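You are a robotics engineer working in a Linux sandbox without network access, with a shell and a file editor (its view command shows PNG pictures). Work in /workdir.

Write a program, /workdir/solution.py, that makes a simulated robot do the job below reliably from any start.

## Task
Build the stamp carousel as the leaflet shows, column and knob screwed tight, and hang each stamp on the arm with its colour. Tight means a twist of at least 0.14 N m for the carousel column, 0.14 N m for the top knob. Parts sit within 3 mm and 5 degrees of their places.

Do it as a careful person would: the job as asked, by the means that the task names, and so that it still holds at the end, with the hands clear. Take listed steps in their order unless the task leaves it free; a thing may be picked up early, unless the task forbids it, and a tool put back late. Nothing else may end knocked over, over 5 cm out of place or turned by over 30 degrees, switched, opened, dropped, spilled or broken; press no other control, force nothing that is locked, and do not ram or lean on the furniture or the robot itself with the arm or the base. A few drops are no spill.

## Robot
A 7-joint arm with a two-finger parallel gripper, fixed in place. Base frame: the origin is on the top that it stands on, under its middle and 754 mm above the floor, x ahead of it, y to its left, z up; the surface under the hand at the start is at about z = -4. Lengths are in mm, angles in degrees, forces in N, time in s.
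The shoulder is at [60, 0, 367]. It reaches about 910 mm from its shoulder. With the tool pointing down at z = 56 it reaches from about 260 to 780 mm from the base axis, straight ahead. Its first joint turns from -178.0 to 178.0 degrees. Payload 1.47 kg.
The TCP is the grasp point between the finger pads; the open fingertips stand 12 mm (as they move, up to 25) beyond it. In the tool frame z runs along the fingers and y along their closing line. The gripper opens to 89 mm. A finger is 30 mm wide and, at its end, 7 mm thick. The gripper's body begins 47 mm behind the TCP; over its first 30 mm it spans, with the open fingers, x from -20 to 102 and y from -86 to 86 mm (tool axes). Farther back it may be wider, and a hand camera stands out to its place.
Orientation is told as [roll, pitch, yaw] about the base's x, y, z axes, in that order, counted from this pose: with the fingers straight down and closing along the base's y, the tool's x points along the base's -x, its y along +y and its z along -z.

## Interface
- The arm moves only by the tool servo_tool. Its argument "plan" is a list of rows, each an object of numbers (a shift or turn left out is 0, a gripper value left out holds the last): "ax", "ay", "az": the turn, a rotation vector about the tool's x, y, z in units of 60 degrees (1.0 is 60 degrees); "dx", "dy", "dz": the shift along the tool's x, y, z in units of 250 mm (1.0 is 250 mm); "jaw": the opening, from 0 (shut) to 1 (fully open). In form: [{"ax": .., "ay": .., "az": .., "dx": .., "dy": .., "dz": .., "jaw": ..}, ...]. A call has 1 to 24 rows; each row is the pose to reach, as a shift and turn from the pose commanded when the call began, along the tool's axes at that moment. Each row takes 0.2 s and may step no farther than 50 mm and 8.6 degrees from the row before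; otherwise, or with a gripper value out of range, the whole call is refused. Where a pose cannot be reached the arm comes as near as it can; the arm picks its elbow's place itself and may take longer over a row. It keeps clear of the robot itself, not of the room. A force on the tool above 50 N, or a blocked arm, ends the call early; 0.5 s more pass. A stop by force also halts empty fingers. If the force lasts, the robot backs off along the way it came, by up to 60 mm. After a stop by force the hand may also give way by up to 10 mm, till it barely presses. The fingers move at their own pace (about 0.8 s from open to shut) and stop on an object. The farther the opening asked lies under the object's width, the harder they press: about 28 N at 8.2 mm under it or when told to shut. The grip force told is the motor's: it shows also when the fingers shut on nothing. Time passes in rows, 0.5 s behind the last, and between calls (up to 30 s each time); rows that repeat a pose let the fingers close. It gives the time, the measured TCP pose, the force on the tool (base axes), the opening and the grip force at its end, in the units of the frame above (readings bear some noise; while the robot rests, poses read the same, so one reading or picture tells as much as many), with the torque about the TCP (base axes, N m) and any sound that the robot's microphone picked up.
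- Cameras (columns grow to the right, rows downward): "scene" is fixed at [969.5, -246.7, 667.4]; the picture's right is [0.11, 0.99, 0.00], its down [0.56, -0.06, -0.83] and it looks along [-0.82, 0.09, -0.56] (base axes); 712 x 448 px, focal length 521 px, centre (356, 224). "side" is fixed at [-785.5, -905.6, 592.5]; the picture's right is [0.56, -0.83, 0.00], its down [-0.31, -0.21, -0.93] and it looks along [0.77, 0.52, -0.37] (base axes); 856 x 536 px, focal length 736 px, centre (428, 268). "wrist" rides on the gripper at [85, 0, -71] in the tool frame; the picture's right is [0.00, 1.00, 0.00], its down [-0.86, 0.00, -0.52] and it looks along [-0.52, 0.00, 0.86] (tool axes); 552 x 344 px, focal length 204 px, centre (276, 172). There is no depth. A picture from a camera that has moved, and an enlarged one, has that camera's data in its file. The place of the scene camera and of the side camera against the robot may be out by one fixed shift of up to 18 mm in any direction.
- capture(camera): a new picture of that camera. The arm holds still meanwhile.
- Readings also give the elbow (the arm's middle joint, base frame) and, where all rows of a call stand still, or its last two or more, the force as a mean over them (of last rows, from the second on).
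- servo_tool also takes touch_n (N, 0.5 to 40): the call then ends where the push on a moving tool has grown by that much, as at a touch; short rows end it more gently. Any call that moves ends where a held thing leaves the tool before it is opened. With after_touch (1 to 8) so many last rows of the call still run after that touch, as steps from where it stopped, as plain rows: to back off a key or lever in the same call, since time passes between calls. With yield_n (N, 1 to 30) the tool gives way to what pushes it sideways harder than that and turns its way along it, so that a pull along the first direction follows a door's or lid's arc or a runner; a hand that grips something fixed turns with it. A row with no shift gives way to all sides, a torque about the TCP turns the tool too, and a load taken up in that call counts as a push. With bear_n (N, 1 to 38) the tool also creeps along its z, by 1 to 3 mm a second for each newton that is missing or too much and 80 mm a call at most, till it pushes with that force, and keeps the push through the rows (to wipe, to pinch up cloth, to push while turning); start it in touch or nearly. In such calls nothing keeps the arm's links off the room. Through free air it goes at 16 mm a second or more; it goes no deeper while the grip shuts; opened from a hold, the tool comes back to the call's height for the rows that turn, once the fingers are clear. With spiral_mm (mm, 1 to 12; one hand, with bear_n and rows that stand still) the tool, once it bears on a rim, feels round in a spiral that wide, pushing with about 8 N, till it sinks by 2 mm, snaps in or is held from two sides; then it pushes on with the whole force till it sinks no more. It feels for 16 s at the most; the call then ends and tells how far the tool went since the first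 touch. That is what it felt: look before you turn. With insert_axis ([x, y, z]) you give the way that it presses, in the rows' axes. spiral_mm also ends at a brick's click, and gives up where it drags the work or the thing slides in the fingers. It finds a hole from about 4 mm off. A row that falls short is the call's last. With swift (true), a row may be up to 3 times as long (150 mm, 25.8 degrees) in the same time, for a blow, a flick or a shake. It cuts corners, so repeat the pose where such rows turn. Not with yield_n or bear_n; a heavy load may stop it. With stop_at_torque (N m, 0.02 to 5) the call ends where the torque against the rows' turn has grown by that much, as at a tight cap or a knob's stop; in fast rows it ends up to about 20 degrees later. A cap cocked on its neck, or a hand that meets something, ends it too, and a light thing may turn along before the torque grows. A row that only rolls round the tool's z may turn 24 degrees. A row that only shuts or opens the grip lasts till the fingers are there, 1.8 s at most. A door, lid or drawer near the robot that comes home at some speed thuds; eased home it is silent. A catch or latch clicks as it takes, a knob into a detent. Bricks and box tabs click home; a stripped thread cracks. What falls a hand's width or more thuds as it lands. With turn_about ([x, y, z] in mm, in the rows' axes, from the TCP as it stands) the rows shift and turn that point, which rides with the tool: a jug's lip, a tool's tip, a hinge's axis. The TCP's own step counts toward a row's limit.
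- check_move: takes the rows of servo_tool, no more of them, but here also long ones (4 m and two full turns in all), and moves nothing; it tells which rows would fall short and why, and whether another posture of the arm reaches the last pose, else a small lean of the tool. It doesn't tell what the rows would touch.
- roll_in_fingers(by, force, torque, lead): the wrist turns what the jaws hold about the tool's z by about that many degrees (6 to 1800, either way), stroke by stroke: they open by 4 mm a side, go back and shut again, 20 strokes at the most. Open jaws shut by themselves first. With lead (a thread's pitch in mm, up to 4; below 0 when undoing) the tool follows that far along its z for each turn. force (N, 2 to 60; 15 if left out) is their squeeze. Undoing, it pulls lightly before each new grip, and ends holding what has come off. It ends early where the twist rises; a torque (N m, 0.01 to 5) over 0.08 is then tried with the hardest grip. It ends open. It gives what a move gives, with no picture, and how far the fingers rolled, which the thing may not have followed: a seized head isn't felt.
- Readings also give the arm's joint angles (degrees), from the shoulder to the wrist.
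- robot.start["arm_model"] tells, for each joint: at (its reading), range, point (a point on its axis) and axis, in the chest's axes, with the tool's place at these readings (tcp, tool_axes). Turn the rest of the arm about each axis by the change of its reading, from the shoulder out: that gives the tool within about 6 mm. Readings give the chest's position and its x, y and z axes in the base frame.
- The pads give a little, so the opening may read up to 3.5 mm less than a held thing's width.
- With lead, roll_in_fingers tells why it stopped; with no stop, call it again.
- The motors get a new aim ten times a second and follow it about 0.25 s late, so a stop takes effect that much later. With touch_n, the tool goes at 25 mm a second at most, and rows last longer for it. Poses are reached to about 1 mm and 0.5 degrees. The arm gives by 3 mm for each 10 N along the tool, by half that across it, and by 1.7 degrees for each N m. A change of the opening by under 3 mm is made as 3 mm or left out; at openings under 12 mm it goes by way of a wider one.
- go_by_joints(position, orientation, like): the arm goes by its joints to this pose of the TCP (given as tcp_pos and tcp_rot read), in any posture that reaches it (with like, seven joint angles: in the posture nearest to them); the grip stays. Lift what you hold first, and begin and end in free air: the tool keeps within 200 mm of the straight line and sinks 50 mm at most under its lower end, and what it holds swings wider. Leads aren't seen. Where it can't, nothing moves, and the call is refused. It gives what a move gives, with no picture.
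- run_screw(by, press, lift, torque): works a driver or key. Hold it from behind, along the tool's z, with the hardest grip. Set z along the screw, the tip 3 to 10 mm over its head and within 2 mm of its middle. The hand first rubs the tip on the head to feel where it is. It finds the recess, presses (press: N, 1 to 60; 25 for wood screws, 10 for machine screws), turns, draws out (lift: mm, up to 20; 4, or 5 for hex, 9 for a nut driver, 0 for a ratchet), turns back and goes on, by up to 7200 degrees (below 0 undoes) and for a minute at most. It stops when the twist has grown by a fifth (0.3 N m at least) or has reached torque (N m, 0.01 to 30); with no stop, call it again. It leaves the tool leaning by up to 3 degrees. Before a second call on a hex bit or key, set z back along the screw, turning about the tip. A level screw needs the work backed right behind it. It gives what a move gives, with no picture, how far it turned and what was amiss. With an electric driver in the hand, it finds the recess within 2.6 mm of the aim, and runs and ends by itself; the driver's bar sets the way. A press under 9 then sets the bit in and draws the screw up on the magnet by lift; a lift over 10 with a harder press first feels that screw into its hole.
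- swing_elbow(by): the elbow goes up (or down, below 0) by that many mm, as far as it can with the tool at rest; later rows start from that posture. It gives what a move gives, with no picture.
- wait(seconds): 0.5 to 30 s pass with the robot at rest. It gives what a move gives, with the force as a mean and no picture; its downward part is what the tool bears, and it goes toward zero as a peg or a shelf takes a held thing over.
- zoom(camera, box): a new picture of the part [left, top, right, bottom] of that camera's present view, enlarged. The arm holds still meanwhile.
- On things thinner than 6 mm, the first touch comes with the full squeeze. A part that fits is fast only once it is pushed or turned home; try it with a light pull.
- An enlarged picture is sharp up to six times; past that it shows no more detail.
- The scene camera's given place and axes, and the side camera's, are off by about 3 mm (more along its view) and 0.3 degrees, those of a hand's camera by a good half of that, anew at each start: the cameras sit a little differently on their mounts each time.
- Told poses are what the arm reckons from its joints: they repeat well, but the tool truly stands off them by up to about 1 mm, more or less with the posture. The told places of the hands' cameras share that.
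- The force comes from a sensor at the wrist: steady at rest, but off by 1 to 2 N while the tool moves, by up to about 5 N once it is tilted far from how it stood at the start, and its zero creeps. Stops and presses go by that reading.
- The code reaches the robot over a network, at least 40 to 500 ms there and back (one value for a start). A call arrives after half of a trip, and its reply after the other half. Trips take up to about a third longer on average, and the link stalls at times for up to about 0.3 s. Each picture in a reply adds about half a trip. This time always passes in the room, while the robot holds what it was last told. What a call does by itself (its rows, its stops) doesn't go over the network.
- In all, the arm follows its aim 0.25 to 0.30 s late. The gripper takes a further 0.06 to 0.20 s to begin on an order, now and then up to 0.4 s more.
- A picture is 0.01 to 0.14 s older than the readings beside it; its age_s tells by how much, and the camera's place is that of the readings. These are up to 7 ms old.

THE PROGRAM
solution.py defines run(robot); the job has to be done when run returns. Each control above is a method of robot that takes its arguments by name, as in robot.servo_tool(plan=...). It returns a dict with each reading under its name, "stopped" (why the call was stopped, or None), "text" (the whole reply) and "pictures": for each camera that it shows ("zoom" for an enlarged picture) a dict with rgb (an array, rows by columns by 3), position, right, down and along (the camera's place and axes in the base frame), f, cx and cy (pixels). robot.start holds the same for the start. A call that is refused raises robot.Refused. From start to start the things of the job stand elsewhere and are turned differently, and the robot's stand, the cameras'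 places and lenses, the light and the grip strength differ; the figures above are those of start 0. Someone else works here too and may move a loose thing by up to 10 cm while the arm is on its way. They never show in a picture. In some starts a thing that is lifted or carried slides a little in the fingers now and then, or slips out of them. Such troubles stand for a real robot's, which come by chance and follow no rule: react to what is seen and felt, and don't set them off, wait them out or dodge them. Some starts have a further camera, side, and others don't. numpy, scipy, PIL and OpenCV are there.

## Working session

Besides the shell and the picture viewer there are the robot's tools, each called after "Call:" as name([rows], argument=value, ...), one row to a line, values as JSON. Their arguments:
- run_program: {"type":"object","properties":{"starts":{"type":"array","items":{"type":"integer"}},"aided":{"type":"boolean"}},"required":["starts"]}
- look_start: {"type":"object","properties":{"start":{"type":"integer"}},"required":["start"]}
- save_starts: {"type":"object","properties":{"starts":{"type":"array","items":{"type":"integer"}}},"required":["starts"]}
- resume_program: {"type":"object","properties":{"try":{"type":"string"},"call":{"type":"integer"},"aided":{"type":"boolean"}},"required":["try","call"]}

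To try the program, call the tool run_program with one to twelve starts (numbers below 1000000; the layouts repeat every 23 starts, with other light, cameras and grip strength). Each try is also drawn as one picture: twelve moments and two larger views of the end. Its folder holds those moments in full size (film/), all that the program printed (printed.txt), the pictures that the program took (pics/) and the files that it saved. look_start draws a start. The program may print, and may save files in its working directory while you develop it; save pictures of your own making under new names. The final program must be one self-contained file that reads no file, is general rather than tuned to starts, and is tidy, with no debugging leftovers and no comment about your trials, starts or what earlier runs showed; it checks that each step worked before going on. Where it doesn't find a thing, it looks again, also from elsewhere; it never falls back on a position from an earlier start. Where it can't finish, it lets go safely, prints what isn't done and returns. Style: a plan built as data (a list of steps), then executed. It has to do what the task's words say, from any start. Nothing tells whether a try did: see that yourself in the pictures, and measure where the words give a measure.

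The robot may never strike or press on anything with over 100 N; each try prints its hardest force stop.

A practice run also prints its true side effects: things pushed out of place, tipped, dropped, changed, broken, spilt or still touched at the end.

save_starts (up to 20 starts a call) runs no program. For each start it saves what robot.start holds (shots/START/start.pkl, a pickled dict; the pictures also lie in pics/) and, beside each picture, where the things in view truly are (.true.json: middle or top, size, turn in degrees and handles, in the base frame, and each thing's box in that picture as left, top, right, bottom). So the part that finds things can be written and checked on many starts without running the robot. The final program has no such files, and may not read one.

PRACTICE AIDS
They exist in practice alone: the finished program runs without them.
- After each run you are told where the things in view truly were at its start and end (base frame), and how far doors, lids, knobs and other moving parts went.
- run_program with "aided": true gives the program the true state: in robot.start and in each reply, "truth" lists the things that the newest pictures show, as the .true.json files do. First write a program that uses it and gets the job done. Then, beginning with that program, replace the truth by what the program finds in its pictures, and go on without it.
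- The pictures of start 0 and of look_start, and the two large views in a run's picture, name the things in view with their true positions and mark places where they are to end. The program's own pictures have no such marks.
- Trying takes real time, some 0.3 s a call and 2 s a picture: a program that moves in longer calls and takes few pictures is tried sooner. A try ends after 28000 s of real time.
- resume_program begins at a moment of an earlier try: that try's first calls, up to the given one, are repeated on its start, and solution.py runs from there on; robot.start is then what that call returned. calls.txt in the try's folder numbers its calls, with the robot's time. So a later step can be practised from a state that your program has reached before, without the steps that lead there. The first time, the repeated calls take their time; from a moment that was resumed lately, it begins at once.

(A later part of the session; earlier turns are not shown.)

Call:
run_program(starts=[9,40,42,28,38,43,44,31,33,45], aided=true)

```text
start 9: the program ran to its end; ended at 1373 s after 628 calls; force stops 0; side effects: none; picture: runs/025_start9/film.png
truly, at the start (base frame, mm): carousel foot middle [436.0, -194.0, 13.0], turned -53.0 degrees; spacer tube middle [226.0, 128.0, 47.0], turned -63.0 degrees; round stamp middle [658.0, -445.0, 33.0], turned 127.0 degrees; round stamp middle [470.0, -561.0, 33.0], turned 38.0 degrees; round stamp middle [736.0, -478.0, 33.0], turned -127.0 degrees; round stamp middle [635.0, -178.0, 33.0], turned 115.0 degrees; large wheel middle [272.0, -57.0, 10.0], turned -23.0 degrees; round stamp middle [584.0, -423.0, 33.0], turned -96.0 degrees; round stamp middle [345.0, -330.0, 33.0], turned 177.0 degrees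; round stamp middle [482.0, -374.0, 33.0], turned 90.0 degrees; round stamp middle [728.0, -409.0, 33.0], turned 37.0 degrees; small wheel middle [672.0, -298.0, 10.0], turned 42.0 degrees; carousel column middle [172.0, 101.0, 111.0], turned -63.0 degrees; top knob middle [308.0, 201.0, 10.0], turned -128.0 degrees; leaflet middle [499.0, 169.0, 132.0], turned -52.0 degrees; peg board middle [226.0, 128.0, 15.0], turned -63.0 degrees
truly, at the end (base frame, mm): carousel foot middle [438.0, -195.0, 13.0], turned -56.0 degrees; spacer tube middle [438.0, -195.0, 152.0], turned -141.0 degrees; round stamp middle [501.0, -183.0, 85.0], turned 32.0 degrees; round stamp middle [426.0, -132.0, 85.0], turned -84.0 degrees; round stamp middle [375.0, -207.0, 85.0], turned -29.0 degrees; round stamp middle [449.0, -258.0, 85.0], turned -174.0 degrees; large wheel middle [438.0, -195.0, 105.0], turned 10.0 degrees; round stamp middle [478.0, -190.0, 179.0], turned -65.0 degrees; round stamp middle [433.0, -155.0, 179.0], turned 153.0 degrees; round stamp middle [398.0, -200.0, 179.0], turned 131.0 degrees; round stamp middle [443.0, -235.0, 179.0], turned 158.0 degrees; small wheel middle [438.0, -195.0, 199.0], turned 7.0 degrees; carousel column middle [438.0, -195.0, 120.0], turned 89.0 degrees; top knob middle [438.0, -195.0, 222.0], turned -137.0 degrees
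truly, parts that move: neighbouring cable flap turns from 0 (shut) to 105 (open) degrees: 94.1 at the start, 94.1 to 94.1 on the way, 94.1 at the end

start 40: the program ran to its end; ended at 1053 s after 588 calls; force stops 0; side effects: none; picture: runs/025_start40/film.png
truly, at the start (base frame, mm): carousel foot middle [225.0, -223.0, 5.0], turned -39.0 degrees; spacer tube middle [402.0, 120.0, 39.0], turned -131.0 degrees; round stamp middle [-7.0, -426.0, 25.0], turned 41.0 degrees; round stamp middle [26.0, -257.0, 25.0], turned -146.0 degrees; round stamp middle [-121.0, -293.0, 25.0], turned -171.0 degrees; round stamp middle [-69.0, -209.0, 25.0], turned -58.0 degrees; large wheel middle [294.0, -1.0, 2.0], turned -84.0 degrees; round stamp middle [-85.0, -424.0, 25.0], turned -76.0 degrees; round stamp middle [-43.0, -354.0, 25.0], turned -129.0 degrees; round stamp middle [131.0, -337.0, 25.0], turned -18.0 degrees; round stamp middle [-7.0, -561.0, 25.0], turned -33.0 degrees; small wheel middle [93.0, -474.0, 2.0], turned 157.0 degrees; carousel column middle [357.0, 159.0, 103.0], turned -131.0 degrees; top knob middle [477.0, 84.0, 14.0], turned -40.0 degrees; neighbouring cable flap middle [279.0, -572.0, 30.0], turned to 100.0 degrees (shut 0.0, open 105.0)
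truly, at the end (base frame, mm): carousel foot middle [224.0, -228.0, 5.0], turned -48.0 degrees; spacer tube middle [224.0, -228.0, 144.0], turned -94.0 degrees; round stamp middle [163.0, -210.0, 77.0], turned 24.0 degrees; round stamp middle [206.0, -290.0, 77.0], turned -171.0 degrees; round stamp middle [285.0, -246.0, 77.0], turned 24.0 degrees; round stamp middle [242.0, -167.0, 77.0], turned 107.0 degrees; large wheel middle [224.0, -228.0, 97.0], turned 164.0 degrees; round stamp middle [185.0, -216.0, 171.0], turned -110.0 degrees; round stamp middle [212.0, -267.0, 171.0], turned -125.0 degrees; round stamp middle [263.0, -240.0, 171.0], turned 49.0 degrees; round stamp middle [236.0, -190.0, 171.0], turned -119.0 degrees; small wheel middle [224.0, -228.0, 191.0], turned 163.0 degrees; carousel column middle [224.0, -228.0, 111.0], turned 121.0 degrees; top knob middle [224.0, -228.0, 214.0], turned 95.0 degrees
truly, parts that move: neighbouring cable flap turns from 0 (shut) to 105 (open) degrees: 100 at the start, 100 to 100 on the way, 100 at the end

start 42: the program ran to its end; ended at 2034 s after 1126 calls; force stops 0; side effects: none; picture: runs/025_start42/film.png
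truly, at the start (base frame, mm): carousel foot middle [301.0, -177.0, 8.0], turned -87.0 degrees; spacer tube middle [279.0, 149.0, 42.0], turned -90.0 degrees; round stamp middle [36.0, -422.0, 27.0], turned -173.0 degrees; round stamp middle [393.0, -294.0, 27.0], turned 80.0 degrees; round stamp middle [118.0, -361.0, 27.0], turned 169.0 degrees; round stamp middle [222.0, -658.0, 27.0], turned -179.0 degrees; large wheel middle [302.0, 16.0, 5.0], turned 178.0 degrees; round stamp middle [245.0, -474.0, 27.0], turned -143.0 degrees; round stamp middle [134.0, -234.0, 27.0], turned 47.0 degrees; round stamp middle [387.0, -527.0, 27.0], turned 61.0 degrees; round stamp middle [287.0, -531.0, 27.0], turned 162.0 degrees; small wheel middle [387.0, -401.0, 6.0], turned 158.0 degrees; carousel column middle [219.0, 149.0, 106.0], turned -90.0 degrees; top knob middle [244.0, 232.0, 4.0], turned 155.0 degrees; neighbouring cable flap middle [558.0, -428.0, 33.0], turned to 96.3 degrees (shut 0.0, open 105.0)
truly, at the end (base frame, mm): carousel foot middle [300.0, -177.0, 8.0], turned -88.0 degrees; spacer tube middle [300.0, -177.0, 147.0], turned 76.0 degrees; round stamp middle [236.0, -180.0, 80.0], turned 141.0 degrees; round stamp middle [302.0, -242.0, 80.0], turned 87.0 degrees; round stamp middle [364.0, -176.0, 80.0], turned 85.0 degrees; round stamp middle [298.0, -113.0, 80.0], turned 108.0 degrees; large wheel middle [300.0, -178.0, 100.0], turned -178.0 degrees; round stamp middle [245.0, -474.0, 27.0], turned -143.0 degrees; round stamp middle [134.0, -234.0, 27.0], turned 47.0 degrees; round stamp middle [387.0, -527.0, 27.0], turned 61.0 degrees; round stamp middle [494.0, -370.0, -74.0], turned -124.0 degrees; small wheel middle [300.0, -177.0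, 194.0], turned -179.0 degrees; carousel column middle [300.0, -177.0, 114.0], turned 33.0 degrees; top knob middle [300.0, -177.0, 217.0], turned -113.0 degrees
truly, parts that move: neighbouring cable flap turns from 0 (shut) to 105 (open) degrees: 96.3 at the start, 96.3 to 96.3 on the way, 96.3 at the end
tighten the knob - the knob takes a twist of only 0.03 N m
tighten the knob - the knob takes a twist of only 0.04 N m
hang the white stamp - the white stamp slipped out of the fingers
hang the white stamp - not found: white stamp
hang the white stamp - not found: white stamp
hang the white stamp - not found: white stamp
hang the white stamp - not found: white stamp
hang the white stamp - not found: white stamp
hang the white stamp - not found: white stamp
hang the white stamp - not found: white stamp
hang the white stamp - not found: white stamp
Stopped: not found: white stamp.
Not done: hang the white stamp; hang the teal stamp; hang the purple stamp; hang the orange stamp; inspect the carousel

start 28: the program ran to its end; ended at 1078 s after 605 calls; force stops 0; side effects: none; picture: runs/025_start28/film.png
truly, at the start (base frame, mm): carousel foot middle [440.0, -70.0, 8.0], turned -149.0 degrees; spacer tube middle [725.0, 211.0, 42.0], turned -134.0 degrees; round stamp middle [219.0, -112.0, 28.0], turned -82.0 degrees; round stamp middle [-1.0, -198.0, 28.0], turned 108.0 degrees; round stamp middle [93.0, -194.0, 28.0], turned -155.0 degrees; round stamp middle [150.0, -159.0, 28.0], turned 65.0 degrees; large wheel middle [597.0, 52.0, 5.0], turned -134.0 degrees; round stamp middle [446.0, -213.0, 28.0], turned -165.0 degrees; round stamp middle [341.0, -183.0, 28.0], turned -1.0 degrees; round stamp middle [206.0, -225.0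, 28.0], turned 81.0 degrees; round stamp middle [304.0, 7.0, 28.0], turned 61.0 degrees; small wheel middle [117.0, -302.0, 5.0], turned -143.0 degrees; carousel column middle [681.0, 253.0, 106.0], turned -134.0 degrees; top knob middle [813.0, 108.0, 5.0], turned 100.0 degrees; leaflet middle [782.0, -132.0, 127.0], turned -151.0 degrees; peg board middle [725.0, 211.0, 10.0], turned -134.0 degrees
truly, at the end (base frame, mm): carousel foot middle [441.0, -71.0, 8.0], turned -151.0 degrees; spacer tube middle [441.0, -71.0, 147.0], turned -44.0 degrees; round stamp middle [385.0, -102.0, 80.0], turned -163.0 degrees; round stamp middle [473.0, -127.0, 80.0], turned -160.0 degrees; round stamp middle [498.0, -39.0, 80.0], turned -94.0 degrees; round stamp middle [410.0, -15.0, 80.0], turned -164.0 degrees; large wheel middle [441.0, -71.0, 100.0], turned -151.0 degrees; round stamp middle [405.0, -89.0, 174.0], turned -166.0 degrees; round stamp middle [459.0, -107.0, 174.0], turned 12.0 degrees; round stamp middle [477.0, -52.0, 174.0], turned 170.0 degrees; round stamp middle [423.0, -35.0, 174.0], turned -2.0 degrees; small wheel middle [441.0, -71.0, 194.0], turned -153.0 degrees; carousel column middle [441.0, -71.0, 115.0], turned 111.0 degrees; top knob middle [441.0, -71.0, 217.0], turned 121.0 degrees
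truly, parts that move: neighbouring cable flap turns from 0 (shut) to 105 (open) degrees: 100 at the start, 100 to 100 on the way, 100 at the end

start 38: the program ran to its end; ended at 953 s after 587 calls; force stops 0; side effects: none; picture: runs/025_start38/film.png
truly, at the start (base frame, mm): carousel foot middle [341.0, 2.0, 12.0], turned 102.0 degrees; spacer tube middle [196.0, 341.0, 46.0], turned -73.0 degrees; round stamp middle [172.0, -360.0, 31.0], turned -85.0 degrees; round stamp middle [94.0, -268.0, 31.0], turned -42.0 degrees; round stamp middle [505.0, -379.0, 31.0], turned -99.0 degrees; round stamp middle [313.0, -251.0, 31.0], turned 23.0 degrees; large wheel middle [196.0, 204.0, 9.0], turned -78.0 degrees; round stamp middle [413.0, -381.0, 31.0], turned -100.0 degrees; round stamp middle [358.0, -214.0, 31.0], turned -64.0 degrees; round stamp middle [424.0, -257.0, 31.0], turned 155.0 degrees; round stamp middle [472.0, -322.0, 31.0], turned 152.0 degrees; small wheel middle [437.0, -157.0, 9.0], turned 15.0 degrees; carousel column middle [139.0, 323.0, 110.0], turned -73.0 degrees; top knob middle [276.0, 438.0, 8.0], turned 166.0 degrees; leaflet middle [470.0, 293.0, 130.0], turned -77.0 degrees; peg board middle [196.0, 341.0, 13.0], turned -73.0 degrees
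truly, at the end (base frame, mm): carousel foot middle [344.0, -1.0, 12.0], turned 97.0 degrees; spacer tube middle [344.0, -2.0, 151.0], turned -117.0 degrees; round stamp middle [295.0, -43.0, 84.0], turned -135.0 degrees; round stamp middle [385.0, -51.0, 84.0], turned -8.0 degrees; round stamp middle [394.0, 39.0, 84.0], turned -52.0 degrees; round stamp middle [303.0, 48.0, 84.0], turned 165.0 degrees; large wheel middle [344.0, -2.0, 104.0], turned -140.0 degrees; round stamp middle [314.0, -28.0, 178.0], turned -139.0 degrees; round stamp middle [370.0, -33.0, 178.0], turned -69.0 degrees; round stamp middle [376.0, 24.0, 178.0], turned -147.0 degrees; round stamp middle [319.0, 29.0, 178.0], turned 180.0 degrees; small wheel middle [344.0, -2.0, 198.0], turned -140.0 degrees; carousel column middle [344.0, -1.0, 118.0], turned 123.0 degrees; top knob middle [344.0, -1.0, 221.0], turned -40.0 degrees
truly, parts that move: neighbouring cable flap turns from 0 (shut) to 105 (open) degrees: 93.2 at the start, 93.2 to 93.2 on the way, 93.2 at the end

start 43: the program ran to its end; ended at 1156 s after 700 calls; force stops 0; side effects: none; picture: runs/025_start43/film.png
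truly, at the start (base frame, mm): carousel foot middle [311.0, -25.0, 8.0], turned -87.0 degrees; spacer tube middle [276.0, 335.0, 42.0], turned -86.0 degrees; round stamp middle [397.0, -396.0, 27.0], turned -77.0 degrees; round stamp middle [216.0, -251.0, 27.0], turned -146.0 degrees; round stamp middle [8.0, -222.0, 27.0], turned -39.0 degrees; round stamp middle [321.0, -345.0, 27.0], turned -117.0 degrees; large wheel middle [235.0, 170.0, 5.0], turned -66.0 degrees; round stamp middle [288.0, -239.0, 27.0], turned -36.0 degrees; round stamp middle [425.0, -58.0, 27.0], turned 131.0 degrees; round stamp middle [222.0, -152.0, 27.0], turned 27.0 degrees; round stamp middle [83.0, -321.0, 27.0], turned 158.0 degrees; small wheel middle [406.0, -200.0, 5.0], turned 79.0 degrees; carousel column middle [216.0, 331.0, 106.0], turned -86.0 degrees; top knob middle [281.0, 395.0, 4.0], turned -6.0 degrees; neighbouring cable flap middle [614.0, -231.0, 32.0], turned to 100.0 degrees (shut 0.0, open 105.0)
truly, at the end (base frame, mm): carousel foot middle [314.0, -31.0, 8.0], turned -96.0 degrees; spacer tube middle [314.0, -31.0, 147.0], turned 143.0 degrees; round stamp middle [256.0, -60.0, 80.0], turned -100.0 degrees; round stamp middle [343.0, -88.0, 80.0], turned -117.0 degrees; round stamp middle [371.0, -2.0, 80.0], turned -89.0 degrees; round stamp middle [284.0, 26.0, 80.0], turned -34.0 degrees; large wheel middle [314.0, -31.0, 100.0], turned -153.0 degrees; round stamp middle [278.0, -50.0, 174.0], turned 24.0 degrees; round stamp middle [332.0, -67.0, 174.0], turned -171.0 degrees; round stamp middle [350.0, -12.0, 174.0], turned -56.0 degrees; round stamp middle [296.0, 5.0, 174.0], turned 60.0 degrees; small wheel middle [314.0, -31.0, 194.0],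 turned -153.0 degrees; carousel column middle [314.0, -31.0, 114.0], turned 61.0 degrees; top knob middle [314.0, -31.0, 217.0], turned 85.0 degrees; leaflet middle [503.0, 251.0, 126.0], turned -88.0 degrees
truly, parts that move: neighbouring cable flap turns from 0 (shut) to 105 (open) degrees: 100 at the start, 100 to 100 on the way, 100 at the end
screw on the column - the thread of the column has not caught
hang the red stamp - the red stamp slipped out of the fingers
hang the red stamp - stopped in row 15: the arm was blocked (forearm on something outside);
hang the red stamp - the red stamp cannot go to its place as it was held
hang the red stamp - stopped in row 8: the force on the tool changed by as much as was aske

start 44: the program ran to its end; ended at 922 s after 574 calls; force stops 0; side effects: none; picture: runs/025_start44/film.png
truly, at the start (base frame, mm): carousel foot middle [209.0, -215.0, 13.0], turned -101.0 degrees; spacer tube middle [248.0, 160.0, 47.0], turned -84.0 degrees; round stamp middle [196.0, -669.0, 32.0], turned -18.0 degrees; round stamp middle [157.0, -489.0, 32.0], turned -1.0 degrees; round stamp middle [2.0, -418.0, 32.0], turned 25.0 degrees; round stamp middle [275.0, -580.0, 32.0], turned 48.0 degrees; large wheel middle [236.0, -17.0, 10.0], turned -78.0 degrees; round stamp middle [113.0, -650.0, 32.0], turned -121.0 degrees; round stamp middle [-8.0, -318.0, 32.0], turned -147.0 degrees; round stamp middle [39.0, -544.0, 32.0], turned -83.0 degrees; round stamp middle [342.0, -176.0, 32.0], turned -170.0 degrees; small wheel middle [242.0, -374.0, 10.0], turned -13.0 degrees; carousel column middle [189.0, 154.0, 111.0], turned -84.0 degrees; top knob middle [249.0, 212.0, 9.0], turned 144.0 degrees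; neighbouring cable flap middle [488.0, -489.0, 38.0], turned to 96.0 degrees (shut 0.0, open 105.0)
truly, at the end (base frame, mm): carousel foot middle [210.0, -214.0, 13.0], turned -103.0 degrees; spacer tube middle [210.0, -215.0, 152.0], turned 95.0 degrees; round stamp middle [193.0, -276.0, 85.0], turned 131.0 degrees; round stamp middle [272.0, -231.0, 85.0], turned -89.0 degrees; round stamp middle [226.0, -152.0, 85.0], turned 68.0 degrees; round stamp middle [148.0, -198.0, 85.0], turned 109.0 degrees; large wheel middle [210.0, -214.0, 105.0], turned -105.0 degrees; round stamp middle [200.0, -254.0, 179.0], turned 104.0 degrees; round stamp middle [248.0, -224.0, 179.0], turned -67.0 degrees; round stamp middle [219.0, -175.0, 179.0], turned 174.0 degrees; round stamp middle [170.0, -205.0, 179.0], turned -88.0 degrees; small wheel middle [210.0, -215.0, 199.0], turned -104.0 degrees; carousel column middle [210.0, -214.0, 119.0], turned 56.0 degrees; top knob middle [210.0, -214.0, 222.0], turned -150.0 degrees
truly, parts that move: neighbouring cable flap turns from 0 (shut) to 105 (open) degrees: 96 at the start, 96 to 96 on the way, 96 at the end

start 31: the program ran to its end; ended at 1412 s after 636 calls; force stops 0; side effects: none; picture: runs/025_start31/film.png
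truly, at the start (base frame, mm): carousel foot middle [330.0, 111.0, 10.0], turned -53.0 degrees; spacer tube middle [67.0, 337.0, 44.0], turned -63.0 degrees; round stamp middle [400.0, -149.0, 30.0], turned 122.0 degrees; round stamp middle [300.0, -54.0, 30.0], turned 5.0 degrees; round stamp middle [431.0, -205.0, 30.0], turned -52.0 degrees; round stamp middle [307.0, -137.0, 30.0], turned -117.0 degrees; large wheel middle [207.0, 249.0, 7.0], turned -42.0 degrees; round stamp middle [532.0, -231.0, 30.0], turned -32.0 degrees; round stamp middle [430.0, -300.0, 30.0], turned -167.0 degrees; round stamp middle [540.0, -357.0, 30.0], turned -31.0 degrees; round stamp middle [493.0, -257.0, 30.0], turned -70.0 degrees; small wheel middle [500.0, -88.0, 7.0], turned -65.0 degrees; carousel column middle [13.0, 310.0, 109.0], turned -63.0 degrees; top knob middle [130.0, 474.0, 7.0], turned -73.0 degrees; leaflet middle [357.0, 404.0, 129.0], turned -52.0 degrees; neighbouring cable flap middle [703.0, 67.0, 36.0], turned to 95.6 degrees (shut 0.0, open 105.0)
truly, at the end (base frame, mm): carousel foot middle [331.0, 111.0, 10.0], turned -54.0 degrees; spacer tube middle [331.0, 111.0, 149.0], turned -117.0 degrees; round stamp middle [388.0, 82.0, 82.0], turned 86.0 degrees; round stamp middle [360.0, 168.0, 82.0], turned 115.0 degrees; round stamp middle [274.0, 140.0, 82.0], turned -16.0 degrees; round stamp middle [302.0, 54.0, 82.0], turned -151.0 degrees; large wheel middle [331.0, 111.0, 102.0], turned -27.0 degrees; round stamp middle [366.0, 92.0, 176.0], turned 111.0 degrees; round stamp middle [350.0, 146.0, 176.0], turned -145.0 degrees; round stamp middle [295.0, 130.0, 176.0], turned -105.0 degrees; round stamp middle [312.0, 76.0, 176.0], turned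 -67.0 degrees; small wheel middle [331.0, 111.0, 196.0], turned -29.0 degrees; carousel column middle [331.0, 111.0, 117.0], turned 154.0 degrees; top knob middle [331.0, 111.0, 219.0], turned 88.0 degrees; leaflet middle [357.0, 404.0, 129.0], turned -52.0 degrees
truly, parts that move: neighbouring cable flap turns from 0 (shut) to 105 (open) degrees: 95.6 at the start, 95.6 to 95.6 on the way, 95.6 at the end
hang the yellow stamp - the yellow stamp is not where it was

start 33: the program ran to its end; ended at 746 s after 391 calls; force stops 0; side effects: none; picture: runs/025_start33/film.png
truly, at the start (base frame, mm): carousel foot middle [240.0, -23.0, 5.0], turned -78.0 degrees; spacer tube middle [214.0, 340.0, 39.0], turned -83.0 degrees; round stamp middle [61.0, -216.0, 25.0], turned -122.0 degrees; round stamp middle [170.0, -244.0, 25.0], turned -71.0 degrees; round stamp middle [248.0, -265.0, 25.0], turned -111.0 degrees; round stamp middle [408.0, -475.0, 25.0], turned -144.0 degrees; large wheel middle [221.0, 179.0, 2.0], turned -62.0 degrees; round stamp middle [174.0, -145.0, 25.0], turned 133.0 degrees; round stamp middle [283.0, -389.0, 25.0], turned -66.0 degrees; round stamp middle [134.0, -331.0, 25.0], turned 42.0 degrees; round stamp middle [385.0, -305.0, 25.0], turned -114.0 degrees; small wheel middle [373.0, -193.0, 2.0], turned -62.0 degrees; carousel column middle [154.0, 333.0, 103.0], turned -83.0 degrees; top knob middle [318.0, 435.0, 2.0], turned -109.0 degrees; neighbouring cable flap middle [580.0, -231.0, 30.0], turned to 100.0 degrees (shut 0.0, open 105.0)
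truly, at the end (base frame, mm): carousel foot middle [240.0, -22.0, 5.0], turned -79.0 degrees; spacer tube middle [214.0, 340.0, 39.0], turned -83.0 degrees; round stamp middle [61.0, -216.0, 25.0], turned -122.0 degrees; round stamp middle [170.0, -244.0, 25.0], turned -71.0 degrees; round stamp middle [248.0, -265.0, 25.0], turned -111.0 degrees; round stamp middle [404.0, -474.0, 25.0], turned -118.0 degrees; large wheel middle [240.0, -22.0, 97.0], turned -52.0 degrees; round stamp middle [174.0, -145.0, 25.0], turned 133.0 degrees; round stamp middle [283.0, -389.0, 25.0], turned -66.0 degrees; round stamp middle [134.0, -331.0, 25.0], turned 42.0 degrees; round stamp middle [385.0, -305.0, 25.0], turned -114.0 degrees; small wheel middle [373.0, -193.0, 2.0], turned -62.0 degrees; carousel column middle [240.0, -22.0, 112.0], turned 87.0 degrees; top knob middle [318.0, 435.0, 2.0], turned -109.0 degrees; neighbouring cable flap middle [580.0, -231.0, 30.0], turned to 100.0 degrees (shut 0.0, open 105.0)
truly, parts that move: neighbouring cable flap turns from 0 (shut) to 105 (open) degrees: 100 at the start, 100 to 100 on the way, 100 at the end
hang the yellow stamp - the yellow stamp cannot go to its place as it was held
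hang the yellow stamp - the yellow stamp cannot go to its place as it was held
hang the yellow stamp - the yellow stamp cannot go to its place as it was held
hang the yellow stamp - the yellow stamp is not where it was
hang the yellow stamp - the yellow stamp cannot go to its place as it was held
hang the yellow stamp - the yellow stamp cannot go to its place as it was held
hang the yellow stamp - the yellow stamp cannot go to its place as it was held
hang the yellow stamp - the yellow stamp cannot go to its place as it was held
hang the yellow stamp - the yellow stamp cannot go to its place as it was held
Stopped: the yellow stamp cannot go to its place as it was held.
Not done: hang the yellow stamp; hang the green stamp; hang the blue stamp; hang the red stamp; slide on the spacer; slide on the small wheel; screw on the knob; tighten the knob; hang the white stamp; hang the teal stamp; hang the purple stamp; hang the orange stamp; inspect the carousel

start 45: the program ran to its end; ended at 1107 s after 578 calls; force stops 0; side effects: none; picture: runs/025_start45/film.png
truly, at the start (base frame, mm): carousel foot middle [259.0, -29.0, 7.0], turned -95.0 degrees; spacer tube middle [292.0, 320.0, 41.0], turned -95.0 degrees; round stamp middle [-9.0, -168.0, 26.0], turned -91.0 degrees; round stamp middle [351.0, -148.0, 26.0], turned 87.0 degrees; round stamp middle [260.0, -518.0, 26.0], turned 131.0 degrees; round stamp middle [189.0, -145.0, 26.0], turned -85.0 degrees; large wheel middle [267.0, 162.0, 4.0], turned -70.0 degrees; round stamp middle [126.0, -204.0, 26.0], turned -79.0 degrees; round stamp middle [141.0, -322.0, 26.0], turned 102.0 degrees; round stamp middle [145.0, -456.0, 26.0], turned 39.0 degrees; round stamp middle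 [328.0, -468.0, 26.0], turned 22.0 degrees; small wheel middle [331.0, -317.0, 4.0], turned -30.0 degrees; carousel column middle [232.0, 326.0, 105.0], turned -95.0 degrees; top knob middle [286.0, 380.0, 3.0], turned -168.0 degrees; leaflet middle [509.0, 212.0, 125.0], turned -92.0 degrees; peg board middle [292.0, 320.0, 8.0], turned -95.0 degrees
truly, at the end (base frame, mm): carousel foot middle [259.0, -32.0, 7.0], turned -100.0 degrees; spacer tube middle [259.0, -32.0, 146.0], turned 75.0 degrees; round stamp middle [223.0, 22.0, 79.0], turned 40.0 degrees; round stamp middle [205.0, -67.0, 79.0], turned 156.0 degrees; round stamp middle [294.0, -86.0, 79.0], turned 35.0 degrees; round stamp middle [313.0, 3.0, 79.0], turned 27.0 degrees; large wheel middle [259.0, -32.0, 99.0], turned 123.0 degrees; round stamp middle [237.0, 4.0, 173.0], turned -65.0 degrees; round stamp middle [225.0, -53.0, 173.0], turned -168.0 degrees; round stamp middle [280.0, -66.0, 173.0], turned -31.0 degrees; round stamp middle [293.0, -11.0, 173.0], turned -134.0 degrees; small wheel middle [259.0, -32.0, 193.0], turned 122.0 degrees; carousel column middle [259.0, -32.0, 113.0], turned 86.0 degrees; top knob middle [259.0, -32.0, 216.0], turned -60.0 degrees; neighbouring cable flap middle [527.0, -293.0, 32.0], turned to 88.3 degrees (shut 0.0, open 105.0)
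truly, parts that move: neighbouring cable flap turns from 0 (shut) to 105 (open) degrees: 88.3 at the start, 88.3 to 88.3 on the way, 88.3 at the end
```

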